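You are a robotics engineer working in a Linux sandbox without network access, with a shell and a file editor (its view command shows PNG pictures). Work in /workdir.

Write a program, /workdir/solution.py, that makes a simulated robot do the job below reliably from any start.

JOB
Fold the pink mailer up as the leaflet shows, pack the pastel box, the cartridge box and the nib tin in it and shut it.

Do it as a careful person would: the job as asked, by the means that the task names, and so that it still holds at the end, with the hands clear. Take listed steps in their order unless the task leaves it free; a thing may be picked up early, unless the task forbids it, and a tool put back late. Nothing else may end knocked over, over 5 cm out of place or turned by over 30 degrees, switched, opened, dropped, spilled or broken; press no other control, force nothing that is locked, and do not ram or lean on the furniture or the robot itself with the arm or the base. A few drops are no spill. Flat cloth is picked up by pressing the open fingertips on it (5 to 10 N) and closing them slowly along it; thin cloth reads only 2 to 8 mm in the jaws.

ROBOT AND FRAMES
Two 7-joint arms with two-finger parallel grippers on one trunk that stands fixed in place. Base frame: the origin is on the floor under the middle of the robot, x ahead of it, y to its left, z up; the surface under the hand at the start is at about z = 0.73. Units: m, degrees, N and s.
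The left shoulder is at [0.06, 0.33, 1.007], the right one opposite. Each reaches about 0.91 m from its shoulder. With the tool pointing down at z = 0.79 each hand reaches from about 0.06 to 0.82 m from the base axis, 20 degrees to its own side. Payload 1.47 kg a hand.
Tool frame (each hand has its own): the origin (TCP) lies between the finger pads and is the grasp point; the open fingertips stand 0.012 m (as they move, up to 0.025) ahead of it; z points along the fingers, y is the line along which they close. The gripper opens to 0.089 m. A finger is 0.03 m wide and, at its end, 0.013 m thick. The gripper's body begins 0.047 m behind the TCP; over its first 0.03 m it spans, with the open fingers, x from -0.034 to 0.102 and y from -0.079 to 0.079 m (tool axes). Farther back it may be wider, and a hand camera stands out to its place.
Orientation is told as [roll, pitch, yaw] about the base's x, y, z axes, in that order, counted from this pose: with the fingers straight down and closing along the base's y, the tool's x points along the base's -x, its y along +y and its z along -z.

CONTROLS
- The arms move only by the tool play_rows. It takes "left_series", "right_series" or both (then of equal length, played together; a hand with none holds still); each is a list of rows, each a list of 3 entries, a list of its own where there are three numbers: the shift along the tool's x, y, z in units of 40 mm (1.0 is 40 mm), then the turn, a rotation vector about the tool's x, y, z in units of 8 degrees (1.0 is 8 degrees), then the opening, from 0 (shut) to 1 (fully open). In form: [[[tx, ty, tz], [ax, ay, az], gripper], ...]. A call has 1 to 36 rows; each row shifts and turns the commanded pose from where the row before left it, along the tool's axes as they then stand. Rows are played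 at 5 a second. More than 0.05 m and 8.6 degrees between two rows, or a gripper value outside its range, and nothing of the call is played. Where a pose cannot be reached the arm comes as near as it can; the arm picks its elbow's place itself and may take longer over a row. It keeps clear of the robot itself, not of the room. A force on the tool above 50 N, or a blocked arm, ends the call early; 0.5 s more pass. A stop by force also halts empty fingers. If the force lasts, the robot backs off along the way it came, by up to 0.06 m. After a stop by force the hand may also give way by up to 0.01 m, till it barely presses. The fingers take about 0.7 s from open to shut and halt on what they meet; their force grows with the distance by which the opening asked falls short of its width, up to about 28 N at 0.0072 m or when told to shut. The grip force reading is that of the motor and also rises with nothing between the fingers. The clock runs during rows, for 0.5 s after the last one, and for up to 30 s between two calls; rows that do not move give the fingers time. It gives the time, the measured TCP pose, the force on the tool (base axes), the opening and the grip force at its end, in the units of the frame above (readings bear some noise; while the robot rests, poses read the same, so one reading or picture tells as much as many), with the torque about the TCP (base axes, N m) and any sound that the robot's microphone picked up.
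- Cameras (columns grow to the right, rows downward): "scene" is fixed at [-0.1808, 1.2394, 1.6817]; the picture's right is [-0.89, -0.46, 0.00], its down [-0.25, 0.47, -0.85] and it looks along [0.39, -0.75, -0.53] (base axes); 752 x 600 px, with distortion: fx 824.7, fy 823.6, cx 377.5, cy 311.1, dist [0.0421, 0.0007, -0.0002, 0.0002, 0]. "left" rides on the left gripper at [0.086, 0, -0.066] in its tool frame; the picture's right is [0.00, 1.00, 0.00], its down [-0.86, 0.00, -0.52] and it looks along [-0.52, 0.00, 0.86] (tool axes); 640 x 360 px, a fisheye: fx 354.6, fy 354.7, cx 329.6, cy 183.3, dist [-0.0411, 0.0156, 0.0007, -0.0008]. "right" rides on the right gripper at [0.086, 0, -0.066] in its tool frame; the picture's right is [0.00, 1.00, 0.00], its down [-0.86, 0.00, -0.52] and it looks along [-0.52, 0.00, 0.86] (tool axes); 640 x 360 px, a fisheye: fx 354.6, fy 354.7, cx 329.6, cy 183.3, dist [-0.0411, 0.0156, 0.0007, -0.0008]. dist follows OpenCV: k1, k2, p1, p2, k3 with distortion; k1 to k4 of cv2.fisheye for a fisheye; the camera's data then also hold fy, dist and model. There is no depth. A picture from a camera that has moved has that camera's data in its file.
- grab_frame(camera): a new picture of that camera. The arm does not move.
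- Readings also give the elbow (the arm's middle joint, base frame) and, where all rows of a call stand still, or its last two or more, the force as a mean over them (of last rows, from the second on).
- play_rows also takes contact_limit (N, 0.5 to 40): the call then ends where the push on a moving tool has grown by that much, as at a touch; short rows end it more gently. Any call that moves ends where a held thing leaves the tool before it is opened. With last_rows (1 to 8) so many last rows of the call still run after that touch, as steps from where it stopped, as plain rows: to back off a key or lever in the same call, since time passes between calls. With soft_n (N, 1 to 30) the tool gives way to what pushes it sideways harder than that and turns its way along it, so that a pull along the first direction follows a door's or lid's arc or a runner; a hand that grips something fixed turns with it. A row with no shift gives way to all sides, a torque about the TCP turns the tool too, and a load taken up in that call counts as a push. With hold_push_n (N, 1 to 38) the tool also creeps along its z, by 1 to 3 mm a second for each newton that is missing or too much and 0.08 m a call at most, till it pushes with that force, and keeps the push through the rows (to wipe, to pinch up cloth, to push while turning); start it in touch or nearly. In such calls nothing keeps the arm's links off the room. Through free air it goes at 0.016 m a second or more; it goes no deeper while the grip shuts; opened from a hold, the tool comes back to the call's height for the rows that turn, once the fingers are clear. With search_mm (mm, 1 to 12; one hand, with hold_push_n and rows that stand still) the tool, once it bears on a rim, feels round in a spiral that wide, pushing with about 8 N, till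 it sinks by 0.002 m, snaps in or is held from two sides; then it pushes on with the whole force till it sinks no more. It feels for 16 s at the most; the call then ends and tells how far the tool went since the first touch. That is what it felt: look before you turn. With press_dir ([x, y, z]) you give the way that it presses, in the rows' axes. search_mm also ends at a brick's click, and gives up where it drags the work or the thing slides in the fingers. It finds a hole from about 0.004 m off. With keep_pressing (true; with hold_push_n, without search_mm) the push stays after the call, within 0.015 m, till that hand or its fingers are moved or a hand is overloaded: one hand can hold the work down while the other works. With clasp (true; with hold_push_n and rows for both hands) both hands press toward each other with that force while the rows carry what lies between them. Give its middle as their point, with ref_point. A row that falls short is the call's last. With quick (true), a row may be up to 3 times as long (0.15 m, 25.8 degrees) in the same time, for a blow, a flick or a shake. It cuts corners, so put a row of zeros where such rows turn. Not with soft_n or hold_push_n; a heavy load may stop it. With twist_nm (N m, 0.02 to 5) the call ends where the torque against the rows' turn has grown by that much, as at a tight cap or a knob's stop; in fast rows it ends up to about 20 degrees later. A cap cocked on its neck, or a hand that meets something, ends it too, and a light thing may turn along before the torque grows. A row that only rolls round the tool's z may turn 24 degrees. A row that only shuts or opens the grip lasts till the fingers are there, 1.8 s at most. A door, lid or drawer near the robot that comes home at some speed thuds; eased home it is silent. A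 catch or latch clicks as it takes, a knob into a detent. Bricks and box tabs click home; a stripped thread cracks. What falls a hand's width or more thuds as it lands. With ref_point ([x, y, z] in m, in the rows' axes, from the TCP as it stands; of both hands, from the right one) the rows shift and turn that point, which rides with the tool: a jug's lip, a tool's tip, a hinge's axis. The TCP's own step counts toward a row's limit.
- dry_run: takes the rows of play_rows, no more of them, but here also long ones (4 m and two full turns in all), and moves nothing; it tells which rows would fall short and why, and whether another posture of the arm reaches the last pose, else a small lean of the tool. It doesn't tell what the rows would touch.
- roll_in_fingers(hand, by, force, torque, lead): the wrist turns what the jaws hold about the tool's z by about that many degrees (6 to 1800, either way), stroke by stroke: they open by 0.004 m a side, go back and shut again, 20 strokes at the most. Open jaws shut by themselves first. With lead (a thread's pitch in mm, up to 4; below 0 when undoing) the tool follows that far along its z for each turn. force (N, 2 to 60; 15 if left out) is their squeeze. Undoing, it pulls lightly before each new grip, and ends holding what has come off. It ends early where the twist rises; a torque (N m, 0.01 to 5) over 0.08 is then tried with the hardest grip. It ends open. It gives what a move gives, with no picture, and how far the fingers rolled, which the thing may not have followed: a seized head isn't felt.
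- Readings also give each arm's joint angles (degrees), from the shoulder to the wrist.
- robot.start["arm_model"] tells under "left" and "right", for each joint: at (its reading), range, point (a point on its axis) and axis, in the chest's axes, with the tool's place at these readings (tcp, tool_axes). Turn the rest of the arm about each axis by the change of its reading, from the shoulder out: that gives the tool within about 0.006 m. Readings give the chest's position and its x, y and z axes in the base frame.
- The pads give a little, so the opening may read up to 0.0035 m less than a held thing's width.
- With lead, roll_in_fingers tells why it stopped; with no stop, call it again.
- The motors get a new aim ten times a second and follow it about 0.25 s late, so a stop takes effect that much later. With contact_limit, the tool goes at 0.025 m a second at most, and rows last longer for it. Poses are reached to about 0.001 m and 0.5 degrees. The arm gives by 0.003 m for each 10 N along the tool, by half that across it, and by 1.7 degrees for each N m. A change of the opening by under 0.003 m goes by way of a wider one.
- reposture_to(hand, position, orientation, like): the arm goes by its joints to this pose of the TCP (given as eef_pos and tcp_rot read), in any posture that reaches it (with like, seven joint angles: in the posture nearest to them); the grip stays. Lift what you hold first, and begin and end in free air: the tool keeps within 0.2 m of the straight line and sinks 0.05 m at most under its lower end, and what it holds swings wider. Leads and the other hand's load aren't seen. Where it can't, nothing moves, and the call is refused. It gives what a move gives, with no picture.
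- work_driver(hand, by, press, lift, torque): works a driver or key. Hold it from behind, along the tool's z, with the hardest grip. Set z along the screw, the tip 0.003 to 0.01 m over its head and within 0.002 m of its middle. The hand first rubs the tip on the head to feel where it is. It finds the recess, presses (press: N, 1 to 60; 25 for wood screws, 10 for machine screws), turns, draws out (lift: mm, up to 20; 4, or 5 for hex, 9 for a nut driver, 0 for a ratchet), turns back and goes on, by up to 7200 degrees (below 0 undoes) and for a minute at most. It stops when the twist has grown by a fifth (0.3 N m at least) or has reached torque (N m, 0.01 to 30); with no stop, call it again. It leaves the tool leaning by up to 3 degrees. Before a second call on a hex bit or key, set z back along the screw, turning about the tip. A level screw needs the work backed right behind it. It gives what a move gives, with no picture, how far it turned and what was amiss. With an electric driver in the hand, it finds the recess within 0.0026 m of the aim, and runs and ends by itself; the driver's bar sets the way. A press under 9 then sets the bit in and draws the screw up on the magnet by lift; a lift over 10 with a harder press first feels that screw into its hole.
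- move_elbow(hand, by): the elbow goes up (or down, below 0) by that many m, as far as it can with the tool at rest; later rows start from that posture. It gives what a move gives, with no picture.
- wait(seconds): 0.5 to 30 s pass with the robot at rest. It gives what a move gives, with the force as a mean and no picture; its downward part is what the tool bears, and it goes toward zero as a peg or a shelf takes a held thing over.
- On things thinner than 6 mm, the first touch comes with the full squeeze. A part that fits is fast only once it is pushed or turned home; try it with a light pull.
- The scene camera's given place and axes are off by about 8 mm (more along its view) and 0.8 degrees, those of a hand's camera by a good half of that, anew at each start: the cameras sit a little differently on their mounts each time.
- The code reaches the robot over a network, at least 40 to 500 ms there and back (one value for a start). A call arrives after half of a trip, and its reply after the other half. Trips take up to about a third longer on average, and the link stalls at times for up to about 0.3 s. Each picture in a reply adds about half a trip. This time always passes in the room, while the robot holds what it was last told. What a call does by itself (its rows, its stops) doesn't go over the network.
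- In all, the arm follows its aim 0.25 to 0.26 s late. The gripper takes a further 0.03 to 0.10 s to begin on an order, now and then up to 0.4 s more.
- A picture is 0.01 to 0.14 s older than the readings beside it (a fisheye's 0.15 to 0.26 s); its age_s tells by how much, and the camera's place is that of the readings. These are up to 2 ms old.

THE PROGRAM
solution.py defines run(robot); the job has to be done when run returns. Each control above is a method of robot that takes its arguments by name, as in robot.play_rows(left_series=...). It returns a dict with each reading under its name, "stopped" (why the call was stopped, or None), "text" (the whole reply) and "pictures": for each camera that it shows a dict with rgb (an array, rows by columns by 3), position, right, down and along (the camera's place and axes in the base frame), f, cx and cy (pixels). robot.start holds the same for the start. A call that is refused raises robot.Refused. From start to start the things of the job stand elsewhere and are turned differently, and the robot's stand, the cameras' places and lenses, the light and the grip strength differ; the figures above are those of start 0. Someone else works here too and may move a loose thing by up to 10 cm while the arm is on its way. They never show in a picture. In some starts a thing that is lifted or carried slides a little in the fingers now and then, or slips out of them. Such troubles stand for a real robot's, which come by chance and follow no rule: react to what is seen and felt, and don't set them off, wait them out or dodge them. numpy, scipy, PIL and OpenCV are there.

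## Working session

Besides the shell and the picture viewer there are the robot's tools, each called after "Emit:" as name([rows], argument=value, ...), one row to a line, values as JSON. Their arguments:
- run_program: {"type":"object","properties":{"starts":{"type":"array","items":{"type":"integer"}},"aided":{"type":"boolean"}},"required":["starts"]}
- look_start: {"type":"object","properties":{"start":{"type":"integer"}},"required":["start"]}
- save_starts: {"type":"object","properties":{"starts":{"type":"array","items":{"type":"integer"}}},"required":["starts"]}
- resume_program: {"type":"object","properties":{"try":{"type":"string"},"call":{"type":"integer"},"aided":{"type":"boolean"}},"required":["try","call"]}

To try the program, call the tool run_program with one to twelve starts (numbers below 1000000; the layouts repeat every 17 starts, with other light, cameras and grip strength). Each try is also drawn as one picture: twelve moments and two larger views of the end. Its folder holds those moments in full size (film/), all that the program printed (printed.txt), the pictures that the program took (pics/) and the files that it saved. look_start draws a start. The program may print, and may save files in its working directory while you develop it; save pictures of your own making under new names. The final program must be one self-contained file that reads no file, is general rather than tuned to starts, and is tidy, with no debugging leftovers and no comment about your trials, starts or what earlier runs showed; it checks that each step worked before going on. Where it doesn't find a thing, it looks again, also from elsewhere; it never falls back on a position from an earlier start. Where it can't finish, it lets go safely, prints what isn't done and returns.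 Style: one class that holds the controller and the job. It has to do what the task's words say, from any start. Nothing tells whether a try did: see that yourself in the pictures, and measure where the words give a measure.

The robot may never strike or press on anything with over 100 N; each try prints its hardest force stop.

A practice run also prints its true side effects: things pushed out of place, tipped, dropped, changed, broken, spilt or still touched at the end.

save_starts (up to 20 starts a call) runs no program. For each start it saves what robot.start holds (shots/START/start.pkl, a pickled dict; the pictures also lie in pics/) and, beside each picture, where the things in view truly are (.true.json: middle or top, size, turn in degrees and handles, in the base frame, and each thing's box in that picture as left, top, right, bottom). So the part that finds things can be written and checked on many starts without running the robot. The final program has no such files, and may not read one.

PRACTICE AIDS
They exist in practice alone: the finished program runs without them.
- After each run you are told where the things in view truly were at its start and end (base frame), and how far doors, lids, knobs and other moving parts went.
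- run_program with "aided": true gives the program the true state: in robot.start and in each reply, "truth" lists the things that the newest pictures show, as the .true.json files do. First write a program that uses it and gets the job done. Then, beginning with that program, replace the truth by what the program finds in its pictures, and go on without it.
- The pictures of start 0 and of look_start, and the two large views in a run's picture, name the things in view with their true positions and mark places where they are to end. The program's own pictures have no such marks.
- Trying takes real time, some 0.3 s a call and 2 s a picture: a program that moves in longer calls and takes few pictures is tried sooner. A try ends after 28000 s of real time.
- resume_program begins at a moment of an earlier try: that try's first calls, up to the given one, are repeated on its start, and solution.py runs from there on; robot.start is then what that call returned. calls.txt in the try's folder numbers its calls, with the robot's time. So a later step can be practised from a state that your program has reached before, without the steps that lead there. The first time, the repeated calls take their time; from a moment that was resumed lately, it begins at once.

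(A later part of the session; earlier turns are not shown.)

```bash
cd /workdir && ls && cat job.py && cat dev.py && cat solution.py
```

```text
__pycache__
aims
cam.py
core.py
dev.py
geo0.py
job.py
kin.py
lib.py
mont.py
pics
push.py
runs
shots
solution.py
start0
v
import re
from collections import namedtuple

import numpy as np
from scipy.spatial.transform import Rotation

Pose = namedtuple('Pose', 'p R gap step', defaults=(25,))
Frame = namedtuple('Frame', 'origin axes')

HANDS = ('left', 'right')
OTHER = {'left': 'right', 'right': 'left'}
SIDE = {'left': -1, 'right': 1}
SHOULDER = {'left': np.array([60., 330., 0.]), 'right': np.array([60., -330., 0.])}
UP = np.array([0., 0., 1.])
TOOL_DOWN = np.diag([-1., 1., -1.])
OPEN = 88.8
CARD = 2.6


def vec(*values):
    return np.array(values, float)


def cos(angle):
    return np.cos(np.radians(angle))


def sin(angle):
    return np.sin(np.radians(angle))


def heading(angle):
    return vec(cos(angle), sin(angle), 0)


def azimuth(v):
    return np.degrees(np.arctan2(v[1], v[0]))


def wrap(angle):
    return (angle + 180) % 360 - 180


def turn(axis, angle):
    return Rotation.from_rotvec(np.asarray(axis, float) * angle, degrees=True).as_matrix()


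def rotvec(R):
    return Rotation.from_matrix(R).as_rotvec(degrees=True)


def ahead(gap):
    """How far the fingertips stand ahead of the TCP at this opening."""
    return np.sqrt(55 ** 2 - (gap / 2 - 8.9) ** 2) - 29.85


def tip(pose):
    return pose.p + pose.R[:, 2] * ahead(pose.gap)


def shifted(pose, by, step=25):
    return Pose(pose.p + by, pose.R, pose.gap, step)


def point(frame, *local):
    return frame.origin + frame.axes @ vec(*local)


def inner(frame, x, y, angle):
    """A frame that stands at (x, y) of another, turned by the angle."""
    return Frame(point(frame, x, y, 0), frame.axes @ turn(UP, angle))


def stance(frame, spot, camera, lean=(0, 0), gap=0, part=(0, 0), step=25):
    """The pose that puts a part of the fingertips (an offset from their middle) on a spot of the frame.

    camera is the heading of the camera's side, lean how far the wrist leans toward the frame's x and y.
    """
    side = frame.axes @ heading(camera)
    tilt = turn(np.cross(UP, frame.axes @ vec(*lean, 0)), 1)
    R = tilt @ np.stack([side, np.cross(side, UP), -UP], 1)
    return Pose(point(frame, *spot) - tilt @ frame.axes @ vec(*part, 0) - R[:, 2] * ahead(gap), R, gap, step)


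class MailerJob:
    def __init__(self, robot):
        self.robot = robot
        self.reply = robot.start
        self.aim = {hand: self.measured(hand) for hand in HANDS}
        self.table = Frame(vec(0, 0, 730), np.eye(3))
        self.box = None

    # Controller

    def measured(self, hand):
        R = Rotation.from_euler('xyz', self.reply[hand + '_tcp_rot'], degrees=True).as_matrix() @ TOOL_DOWN
        return Pose(1000 * vec(*self.reply[hand + '_eef_pos']), R, 1000 * self.reply[hand + '_finger_gap'])

    def force(self, hand):
        return vec(*self.reply.get(hand + '_mean force', self.reply[hand + '_contact_force']))

    def route(self, hand, poses, swing=6):
        """One pose a row, from the present aim through the given poses."""
        path = [self.aim[hand]]
        for goal in poses:
            start = path[-1]
            spin = rotvec(start.R.T @ goal.R)
            rows = max(np.linalg.norm(goal.p - start.p) / goal.step, np.linalg.norm(spin) / swing)
            rows = max(1, int(np.ceil(rows - 1e-3)))
            path += [Pose(start.p + (goal.p - start.p) * k / rows, start.R @ turn(spin, k / rows), goal.gap)
                     for k in range(1, rows + 1)]
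        return path[1:]

    def rows(self, hand, path):
        return [[(a.R.T @ (b.p - a.p) / 40).tolist(), (rotvec(a.R.T @ b.R) / 8).tolist(),
                 float(np.clip(b.gap / OPEN, 0, 1))] for a, b in zip([self.aim[hand]] + path, path)]

    def send(self, hand, path, **options):
        self.reply = self.robot.play_rows(**{hand + '_series': self.rows(hand, path)}, **options)
        stopped = self.reply['stopped']
        if stopped or 'short by' in self.reply['text']:
            self.aim[hand] = self.measured(hand)._replace(gap=path[-1].gap)
            return stopped or 'out of reach'
        self.aim[hand] = path[-1]
        return None

    def move(self, hand, *poses, swing=6, rest=0, **options):
        """Moves through the poses; gives None, or why the hand did not get there."""
        path = self.route(hand, poses, swing)
        path += [path[-1]] * rest
        for first in range(0, len(path), 36):
            trouble = self.send(hand, path[first:first + 36], **options)
            if trouble:
                return trouble
        return None

    def home(self, hand, pose):
        """Goes to a pose in free air by the joints, in the arm's natural posture."""
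        outward = azimuth(pose.p - SHOULDER[hand])
        like = [SIDE[hand] * outward, 10, 0, 120, 0, 50, -SIDE[hand] * wrap(azimuth(pose.R[:, 0]) - outward)]
        angles = Rotation.from_matrix(pose.R @ TOOL_DOWN).as_euler('xyz', degrees=True)
        self.reply = self.robot.reposture_to(hand=hand, position=(pose.p / 1000).tolist(),
                                             orientation=angles.tolist(), like=like)
        self.aim[hand] = pose._replace(gap=self.aim[hand].gap)

    def upright(self, pose, height):
        axis = np.cross(pose.R[:, 2], -UP)
        R = turn(axis / max(np.linalg.norm(axis), 1e-9), np.degrees(np.arccos(min(1, -pose.R[2, 2])))) @ pose.R
        spot = tip(pose)
        spot[2] = max(spot[2], self.table.origin[2] + height)
        return Pose(spot + UP * ahead(pose.gap), R, pose.gap, 50)

    def fly(self, hand, goal, height):
        """Rises to the height, turns the way that the wrist allows, crosses over and eases down to the goal."""
        a, b = self.upright(self.aim[hand], height), self.upright(goal, height)
        out_a, out_b = azimuth(a.p - SHOULDER[hand]), azimuth(b.p - SHOULDER[hand])
        spin = wrap(azimuth(b.R[:, 0]) - out_b) - wrap(azimuth(a.R[:, 0]) - out_a) + wrap(out_b - out_a)
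        rows = int(max(1, np.ceil(abs(spin) / 22), np.ceil(np.linalg.norm(b.p - a.p) / 50)))
        across = [Pose(a.p + (b.p - a.p) * k / rows, turn(UP, spin * k / rows) @ a.R, goal.gap, 50)
                  for k in range(1, rows + 1)]
        drop = tip(b)[2] - tip(goal)[2]
        down = [shifted(goal, UP * rise, 45) for rise in (drop, 70, 40, 20, 7, 0) if rise <= drop + 1e-6]
        return self.move(hand, a, a, *across, *down, swing=22.5, quick=True)

    def land(self, hand, pose, sink):
        """The poses that set the fingers down gently and push them in by sink, without a sideways thrust."""
        back = heading(azimuth(SHOULDER[hand] - pose.p))
        return [shifted(pose, 5 * UP, 8), shifted(pose, -2 * UP, 2), shifted(pose, (0.3 * back - UP) * sink, 2.5)]

    def hold(self, hand, pose, height, push=28):
        """Pins the card to the table with the shut fingers."""
        self.fly(hand, shifted(pose, 20 * UP), height)
        self.move(hand, *self.land(hand, pose, 5), rest=1)
        for _ in range(2):
            felt = self.force(hand)
            more = vec(felt[0] / 4, felt[1] / 4, (felt[2] - push) / 3)
            self.move(hand, shifted(self.aim[hand], np.clip(more, -6, 6), 2.5), rest=1)

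    # Folding

    def half(self, hand):
        """The mailer's frame, mirrored so that +x is this hand's side."""
        return Frame(self.box.origin, self.box.axes @ np.diag([SIDE[hand], 1, 1]))

    def lift_edge(self, hand, hinge, length, camera, upto, height, depth=0, lean=4, press=5):
        """Presses a finger pad on a flap's edge and carries it up round the hinge (the frame's y axis)."""
        def pad(angle, radius, below=0, step=12):
            spot = (radius * cos(angle), 0, radius * sin(angle) - depth - below)
            return stance(hinge, spot, camera, (lean, 0), OPEN, (OPEN / 2, 0), step)
        self.fly(hand, pad(0, length + 8, -25), height)
        self.move(hand, *self.land(hand, pad(0, length + 8), 1.5), pad(0, length + 2, 1.5, 4),
                  pad(0, length - 2, 1.5, 1.5), rest=1)
        radius = length - 2
        for _ in range(4):
            missing = press - self.force(hand) @ hinge.axes[:, 0]
            self.note(hand, hinge, 'preload')
            if missing < 1:
                break
            radius -= min(missing / 2, 3)
            self.move(hand, pad(0, radius, 1.5, 1.5), rest=1)
        arc = [pad(angle, radius - np.interp(angle, (0, 45, 75), (0, 0, 12))) for angle in np.arange(4, upto + 1, 4)]
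        self.move(hand, *arc)
        self.note(hand, hinge, 'lifted')

    def note(self, hand, frame, tag):
        pass
import os,pickle,importlib
from job import *
np.set_printoptions(precision=1,suppress=True,linewidth=200)
PIV={'front wall':(0,-49),'back wall':(0,49),'right outer wall':(88,0),'left outer wall':(-88,0)}
FLATPIV={'lid':((0,104),['back wall']),'tuck flap':((0,198.5),['back wall','lid']),'right inner wall':((150,0),['right outer wall']),'left inner wall':((-150,0),['left outer wall'])}
class Dev(MailerJob):
    def __init__(s,robot):
        if 'left_eef_pos' not in robot.start: robot.start=robot.wait(seconds=0.5)
        super().__init__(robot)
        best=None
        for f in os.listdir('/workdir/aims'):
            if not f.startswith('j'): continue
            v=np.array(f[1:-4].split('_'),float)
            d=np.abs(v[1:]-s.key()[1:]).max()+abs(v[0]-s.key()[0])*0.3
            if d<3 and (best is None or d<best[0]): best=(d,f)
        if best and s.reply['time']>0:
            s.__dict__.update(pickle.load(open('/workdir/aims/'+best[1],'rb'))); print('restored %.1f'%best[0])
    def key(s): return np.r_[s.reply['time'],[1000*v for h in HANDS for v in s.reply[h+'_eef_pos']]]
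    def save(s):
        pickle.dump({k:v for k,v in s.__dict__.items() if k not in('robot','reply','truth')},open('/workdir/aims/j'+'_'.join('%.1f'%v for v in s.key())+'.pkl','wb'))
    def mark(s,tag):
        s.reply=s.robot.wait(seconds=0.5); s.save(); print('MARK',tag,s.reply['time'])
    def log(s,h,trouble=None):
        notes=' '.join(l for l in s.reply['text'].split('\n') if l and not l.startswith(('time','left_','right_','chest','left joints','right joints','stops so far')))
        if trouble or 'sound' in notes or 'click' in notes: print('  !',h,s.reply['time'],notes[:170])
        m=s.measured(h); c=s.aim[h]
        open('log.txt','a').write(f'{h[0]} t={s.reply["time"]} aim={c.p} err={m.p-c.p} F={s.force(h)} gap={m.gap:.1f} q={[round(v) for v in s.reply[h+"_joint angles"]]} {notes[:150]}\n')
    def send(s,h,path,**kw):
        t=super().send(h,path,**kw); s.log(h,t); return t
    def home(s,h,p): super().home(h,p); s.log(h)
    def note(s,h,F,tag):
        m=s.measured(h); print('  ',tag,h[0],'tip',(tip(m)-F.origin)@F.axes,'err',(m.p-s.aim[h].p)@F.axes,'gap %.1f/%.0f'%(m.gap,s.reply[h+'_finger_force']),'F',s.force(h)@F.axes)
    def locate(s,cam='scene',use=True):
        q=s.robot.grab_frame(camera=cam); t=s.truth={t['name'].replace('pink mailer ',''):t for t in q.get('truth',[])}
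        m=t.get('pink mailer'); ang=' '.join('%s=%d'%(''.join(w[0] for w in k.split()),round(v['now'])) for k,v in sorted(t.items()) if 'now' in v and abs(v['now'])>1.5)
        if not m: print('   unseen',ang); return
        A=[(0,0)];Bp=[m['centre'][:2]]
        for k,v in PIV.items():
            if k in t: A.append(v); Bp.append(t[k]['pivot'][:2])
        for k,(v,pre) in FLATPIV.items():
            if k in t and all(p in t and abs(t[p]['now'])<4 for p in pre): A.append(v); Bp.append(t[k]['pivot'][:2])
        A=np.array(A,float); Bp=1000*np.array(Bp); a=A-A.mean(0); b=Bp-Bp.mean(0)
        y0=np.radians(m['yaw']); W=2*60**2
        yaw=np.degrees(np.arctan2((a[:,0]*b[:,1]-a[:,1]*b[:,0]).sum()+W*np.sin(y0),(a*b).sum()+W*np.cos(y0)))
        o=Bp.mean(0)-turn(UP,yaw)[:2,:2]@A.mean(0)
        print('   at',o,'%.1f'%yaw,'tilt',m['tilt'],'t=%.0f'%s.reply['time'],ang)
        if use: s.box=Frame(vec(*o,730),turn(UP,yaw))
import sys; sys.path.insert(0,'/workdir')
from dev import *
def run(robot):
    s=Dev(robot); h='right'; B=s.table
    p=stance(s.box,(158,69,0),0)
    s.fly(h,shifted(p,20*UP),100)
    s.move(h,*s.land(h,p,3),stance(s.box,(146,60,-3),0,step=8),stance(s.box,(120,57,-3),0,step=8))
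    s.move(h,shifted(s.aim[h],vec(0,-5,20))); s.fly(h,stance(B,(400,-330,200),-90,gap=OPEN),100)
    s.locate(); s.mark('placed')
    s.hold('left',stance(s.half('left'),(45,15,CARD),0,(14,8)),100); s.note('left',s.box,'hold'); s.locate()
    s.mark('held')
    F=inner(s.half(h),45,-49,-90)
    s.lift_edge(h,F,55,90,100,100,depth=8,lean=10,press=6); s.note('left',s.box,'hold'); s.locate(h,False)
    s.move(h,shifted(s.aim[h],F.axes@vec(45,0,0),10),shifted(s.aim[h],F.axes@vec(50,0,50))); s.locate(h)
    s.mark('front')
    F=inner(s.half(h),20,49,90)
    s.lift_edge(h,F,199,-90,76,130,press=4); s.note('left',s.box,'hold'); s.locate('scene',False)
```

```bash
cd /workdir && cat push.py && cat cam.py && cat mont.py && cat kin.py && ls runs | tail -5 && ls shots/0 shots/0/pics && cat shots/0/pics/000_scene.true.json | head -150
```

```text
from core import *
HALF=[(85,-104),(85,-102),(106,-100.5),(130,-85),(130,-51),(143,-50),(150,-46.5),(203.5,-43),(203.5,43),(150,46.5),(143,50),(130,51),(130,85),(106,100.5),(85,103),(77.3,107),(92,110),(107,124),(123.5,148),(123.5,177),(77.3,192),(73,198.5),(73,228),(67,242),(53,248)]
OUT=np.array(HALF+[(-x,y) for x,y in HALF[::-1]])
PINS=[(141,61,225,55),(141,-61,135,55),(109,111,185,60),(84,201,216,45),(185,55,266,10),(185,-55,94,10),(45,-115,90,10),(25,259,270,10)]
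COM=vec(0,49); C=122
def acts():
    A=[]
    for x,y,a,w in PINS:
        for m in (1,-1):
            for d in np.linspace(a-w,a+w,2*int(w//10)+1):
                f=heading(d)[:2]*(m,1); r=vec(m*x,y)-COM
                A.append((m*x,y,*(heading(a)[:2]*(m,1)),*f,(r[0]*f[1]-r[1]*f[0])/C**2))
    return np.array(A)
def rot(a,v): c,s=np.cos(a),np.sin(a); return np.stack([c*v[...,0]-s*v[...,1],s*v[...,0]+c*v[...,1]],-1)
def after(st,a,L):
    th=a[...,6]*L; d=rot(st[...,2]+th/2,a[...,4:6])*(L*np.sinc(th/2/np.pi))[...,None]
    o=st[...,:2]+rot(st[...,2],COM)+d-rot(st[...,2]+th,COM)
    return np.concatenate([o,(st[...,2]+th)[...,None]],-1)
if __name__=='__main__':
    import cv2
    im=np.zeros((800,900),np.uint8); cv2.fillPoly(im,[np.int32((OUT+(225,120))*2)],1)
    y,x=np.nonzero(im); P=np.c_[x,y]/2-(225,120); c=P.mean(0); r=np.linalg.norm(P-c,axis=1); print(c,r.mean(),np.sqrt((r**2).mean()))
import numpy as np, cv2, json
def load(path):
    d=json.load(open(path+'.json')); d['rgb']=cv2.imread(path+'.png')[...,::-1].copy(); return d
def project(c,P):
    P=np.asarray(P,float); A=np.array([c['right'],c['down'],c['along']],float)
    q=(P-np.array(c['position']))@A.T
    k=c['dist']
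    if c['model']=='fisheye':
        r=np.hypot(q[...,0],q[...,1])+1e-12; t=np.arctan2(r,q[...,2]); t2=t*t
        s=t*(1+t2*(k[0]+t2*(k[1]+t2*(k[2]+t2*k[3]))))/r
        x,y=q[...,0]*s,q[...,1]*s
    else:
        z=np.maximum(q[...,2],1e-3); a,b=q[...,0]/z,q[...,1]/z; r2=a*a+b*b; s=1+r2*(k[0]+r2*(k[1]+r2*k[4]))
        x=a*s+2*k[2]*a*b+k[3]*(r2+2*a*a); y=b*s+k[2]*(r2+2*b*b)+2*k[3]*a*b
    return np.stack([c['f']*x+c['cx'],c['fy']*y+c['cy']],-1)
def rect(c,o,ex,ey,xr,yr,res):
    xs=np.arange(xr[0],xr[1],res); ys=np.arange(yr[1],yr[0],-res)
    X,Y=np.meshgrid(xs,ys); P=np.array(o)+X[...,None]*np.array(ex)+Y[...,None]*np.array(ey)
    uv=project(c,P).astype(np.float32)
    return cv2.remap(c['rgb'],uv[...,0],uv[...,1],cv2.INTER_CUBIC)
import sys,glob,cv2,numpy as np
def mont(fs,out='/workdir/v/b.png',cols=2,scale=1.0):
    ims=[cv2.imread(f) for f in fs]
    h=max(i.shape[0] for i in ims); w=max(i.shape[1] for i in ims)
    o=[]
    for f,i in zip(fs,ims):
        c=np.zeros((h,w,3),np.uint8); c[:i.shape[0],:i.shape[1]]=i
        cv2.putText(c,f.split('/')[-1][:-4],(4,16),0,0.55,(0,255,255),1,cv2.LINE_AA); o.append(c)
    while len(o)%cols: o.append(np.zeros((h,w,3),np.uint8))
    m=np.vstack([np.hstack(o[i:i+cols]) for i in range(0,len(o),cols)])
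    if scale!=1: m=cv2.resize(m,None,fx=scale,fy=scale,interpolation=cv2.INTER_AREA if scale<1 else cv2.INTER_CUBIC)
    cv2.imwrite(out,m)
if __name__=='__main__':
    run=glob.glob('/workdir/runs/%03d_*'%int(sys.argv[1]))[0]
    pat=sys.argv[2] if len(sys.argv)>2 else '*'
    fs=sorted(sum([glob.glob(run+'/pics/'+p+'.png') for p in pat.split(',')],[]))
    fs=[f for f in fs if '/000_' not in f or pat!='*']
    mont(fs,cols=int(sys.argv[3]) if len(sys.argv)>3 else 2,scale=float(sys.argv[4]) if len(sys.argv)>4 else 1)
from core import *
class Chain:
    def __init__(s,start,h):
        m=start['arm_model'][h]; C=vec(*start['chest position']); A=np.array(start['chest axes']).T
        s.at=vec(*m['at']); s.range=np.array(m['range']); s.point=1000*(C+np.array(m['point'])@A.T); s.axis=np.array(m['axis'])@A.T
        s.axis/=np.linalg.norm(s.axis,axis=1)[:,None]
        s.tcp=1000*(C+A@m['tcp']); s.R=A@np.array(m['tool_axes']).T
    def forward(s,q):
        R,t,pts,axes=np.eye(3),np.zeros(3),[],[]
        for p,a,d in zip(s.point,s.axis,q-s.at):
            pts.append(R@p+t); axes.append(R@a); T=turn(a,d); t=t+R@(p-T@p); R=R@T
        return R@s.tcp+t,R@s.R,np.array(pts),np.array(axes)
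    def inverse(s,goal,q,q3=0):
        q=np.array(q,float); q[2]=q3; free=[0,1,3,4,5,6]
        for _ in range(60):
            p,R,pts,axes=s.forward(q)
            e=np.r_[goal.p-p,4*rotvec(goal.R@R.T)]
            if np.abs(e).max()<0.05: return q
            J=np.r_[np.radians(np.cross(axes,p-pts)).T,4*axes.T][:,free]
            d=np.linalg.solve(J.T@J+0.05*np.eye(6),J.T@e); q[free]+=d*min(1,20/np.abs(d).max())
        return None
if __name__=='__main__':
    import pickle
    for i in range(17):
        st=pickle.load(open(f'shots/{i}/start.pkl','rb'))
        print(i,[(np.round(vec(*st[h+'_eef_pos'])*1000).astype(int).tolist(),round(st[h+'_tcp_rot'][2]),np.round(st[h+'_joint angles']).astype(int).tolist()) for h in HANDS],st['chest position'],st['chest axes'][0]) if i<8 else 0
    st=pickle.load(open('shots/0/start.pkl','rb')); C={h:Chain(st,h) for h in HANDS}
    print(C['left'].forward(vec(37,15,1,138,8,25,18))[:2],C['right'].forward(vec(-106,-21,135,130,33,51,20))[0])
    B=Frame(vec(0,0,730),0)
    for h,sg in (('left',1),('right',-1)):
        for x,y in ((350,-100),(450,-100),(550,-100),(750,-100),(450,100),(450,-300)):
            q=C[h].inverse(B.pose(x,y,10,0),vec(30,10,0,130,0,30,0)); print(h,x,y,q)
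041_start0
042_start0
043_start0
044_start0
045_start0
shots/0:
pics
start.pkl

shots/0/pics:
000_left.json
000_left.png
000_left.true.json
000_right.json
000_right.png
000_right.true.json
000_scene.json
000_scene.png
000_scene.true.json
{"time_s": 0.0, "things": [{"name": "pink mailer", "centre": [0.336, -0.126, 0.731], "size": [0.176, 0.098, 0.003], "yaw": -103.0, "tilt": 0, "foot_top_z": [0.73, 0.733], "box": [407, 301, 496, 353]}, {"name": "pastel box", "centre": [0.499, 0.161, 0.739], "size": [0.078, 0.05, 0.018], "yaw": -111.0, "tilt": 0, "foot_top_z": [0.73, 0.748], "box": [289, 357, 338, 391]}, {"name": "pink mailer inside", "top": [0.34, -0.126, 0.733], "size": [0.132, 0.071], "yaw": -103.0}, {"name": "cartridge box", "centre": [0.599, 0.105, 0.738], "size": [0.058, 0.04, 0.017], "yaw": -114.0, "tilt": 0, "foot_top_z": [0.73, 0.747], "box": [268, 332, 304, 358]}, {"name": "nib tin", "centre": [0.302, 0.188, 0.738], "size": [0.06, 0.036, 0.017], "yaw": -58.0, "tilt": 0, "foot_top_z": [0.73, 0.747], "box": [389, 399, 412, 426]}, {"name": "pink mailer tuck flap", "centre": [0.553, -0.175, 0.731], "handles": [[0.569, -0.179, 0.731]], "moves": "turns", "axis": [-0.22, -0.97, 0.0], "pivot": [0.53, -0.17, 0.731], "now": -0.0, "shut_open": [90.0, 0.0], "box": [346, 276, 400, 307]}, {"name": "pink mailer lid", "centre": [0.484, -0.159, 0.731], "moves": "turns", "axis": [-0.22, -0.97, 0.0], "pivot": [0.438, -0.149, 0.731], "now": -0.0, "shut_open": [90.0, 0.0], "box": [356, 280, 435, 324]}, {"name": "pink mailer right lid wing", "centre": [0.463, -0.254, 0.731], "handles": [[0.468, -0.274, 0.731]], "moves": "turns", "axis": [-0.97, 0.22, 0.0], "pivot": [0.465, -0.234, 0.731], "now": 0.0, "shut_open": [90.0, 0.0], "box": [404, 276, 436, 295]}, {"name": "pink mailer left lid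 wing", "centre": [0.506, -0.065, 0.731], "handles": [[0.519, -0.05, 0.731]], "moves": "turns", "axis": [0.97, -0.22, 0.0], "pivot": [0.5, -0.084, 0.731], "now": 0.0, "shut_open": [90.0, 0.0], "box": [350, 309, 389, 327]}, {"name": "pink mailer back wall", "centre": [0.411, -0.143, 0.731], "moves": "turns", "axis": [-0.22, -0.97, 0.0], "pivot": [0.384, -0.136, 0.731], "now": -0.0, "shut_open": [90.0, 0.0], "box": [387, 294, 456, 334]}, {"name": "mailer leaflet", "centre": [0.752, -0.064, 0.863], "size": [0.42, 0.193, 0.265], "yaw": -92.0, "tilt": 0, "foot_top_z": [0.73, 0.995], "box": [172, 144, 355, 350]}, {"name": "pink mailer right back ear", "centre": [0.386, -0.246, 0.731], "handles": [[0.379, -0.26, 0.731]], "moves": "turns", "axis": [-0.97, 0.22, 0.0], "pivot": [0.393, -0.226, 0.731], "now": 0.0, "shut_open": [90.0, 0.0], "box": [438, 289, 466, 302]}, {"name": "pink mailer left back ear", "centre": [0.433, -0.039, 0.731], "handles": [[0.433, -0.023, 0.731]], "moves": "turns", "axis": [0.97, -0.22, 0.0], "pivot": [0.431, -0.06, 0.731], "now": 0.0, "shut_open": [90.0, 0.0], "box": [381, 325, 407, 343]}, {"name": "teal art marker cap", "centre": [0.42, 0.289, 0.74], "size": [0.018, 0.019, 0.042], "yaw": 82.0, "tilt": 90, "foot_top_z": [0.73, 0.749], "box": [302, 416, 327, 434]}, {"name": "yellow art marker cap", "centre": [0.328, 0.286, 0.74], "size": [0.018, 0.019, 0.042], "yaw": 102.0, "tilt": 90, "foot_top_z": [0.73, 0.749], "box": [348, 432, 374, 447]}, {"name": "pink mailer right outer wall", "centre": [0.31, -0.239, 0.731], "moves": "turns", "axis": [-0.97, 0.22, 0.0], "pivot": [0.317, -0.212, 0.731], "now": -0.0, "shut_open": [90.0, 0.0], "box": [458, 291, 511, 318]}]}
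```

View /workdir/start0/pics/000_scene.png

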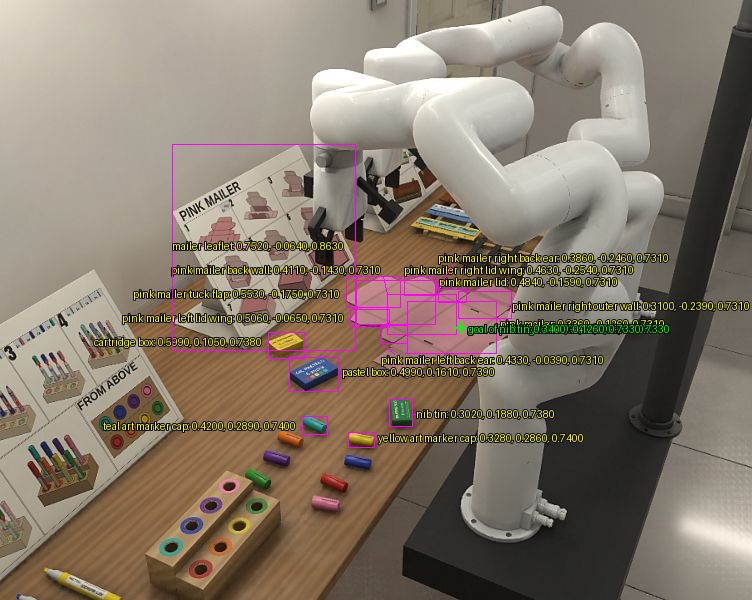

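```bash
cd /workdir && ls v pics | head -60; ls runs/045_start0; cat runs/045_start0/calls.txt | head -50; cat core.py | head -5
```

```text
pics:

v:
a.png
b.png
scenes0.png
scenes1.png
scenes2.png
calls.txt
film
film.png
log.txt
pics
printed.txt
solution.py
1 0.2 s grab_frame
2 6.3 s reposture_to
3 11.6 s reposture_to
4 14.7 s play_rows
5 18.9 s play_rows
6 20.0 s play_rows
7 22.8 s play_rows
8 23.2 s grab_frame
9 24.7 s wait
10 27.7 s play_rows
11 31.3 s play_rows
12 33.1 s play_rows
13 36.3 s play_rows
14 36.7 s grab_frame
15 38.3 s wait
16 42.1 s play_rows
17 44.8 s play_rows
18 46.2 s play_rows
19 47.5 s play_rows
20 47.9 s grab_frame
21 49.4 s wait
22 53.4 s play_rows
23 57.4 s play_rows
24 58.9 s play_rows
25 60.2 s play_rows
26 61.5 s play_rows
27 62.7 s play_rows
28 63.8 s play_rows
29 64.1 s grab_frame
30 65.4 s play_rows
31 65.8 s grab_frame
32 67.3 s wait
33 71.9 s play_rows
34 75.6 s play_rows
35 77.0 s play_rows
36 78.3 s play_rows
37 86.3 s play_rows
38 87.6 s play_rows
39 87.9 s grab_frame
import numpy as np,os,pickle
from scipy.spatial.transform import Rotation
np.set_printoptions(precision=1,suppress=True,linewidth=200)
HANDS=('left','right')
OTHER={'left':'right','right':'left'}
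```

```bash
cd /workdir && ls runs/002*/pics runs/003*/pics runs/004*/pics 2>/dev/null | head -80
```

```text
runs/002_start0/pics:
000_left.json
000_left.png
000_right.json
000_right.png
000_scene.json
000_scene.png
002_right.json
002_right.png
004_right.json
004_right.png
007_right.json
007_right.png
008_scene.json
008_scene.png
010_right.json
010_right.png

runs/003_start0/pics:
000_left.json
000_left.png
000_right.json
000_right.png
000_scene.json
000_scene.png
010_left.json
010_left.png
012_left.json
012_left.png
015_left.json
015_left.png
016_scene.json
016_scene.png

runs/004_start0/pics:
000_left.json
000_left.png
000_right.json
000_right.png
000_scene.json
000_scene.png
014_left.json
014_left.png
017_left.json
017_left.png
019_left.json
019_left.png
```

```bash
cd /workdir && python3 mont.py 2 '002_right,004_right,007_right,010_right' 2 1.3
```

```text
(no output)
```

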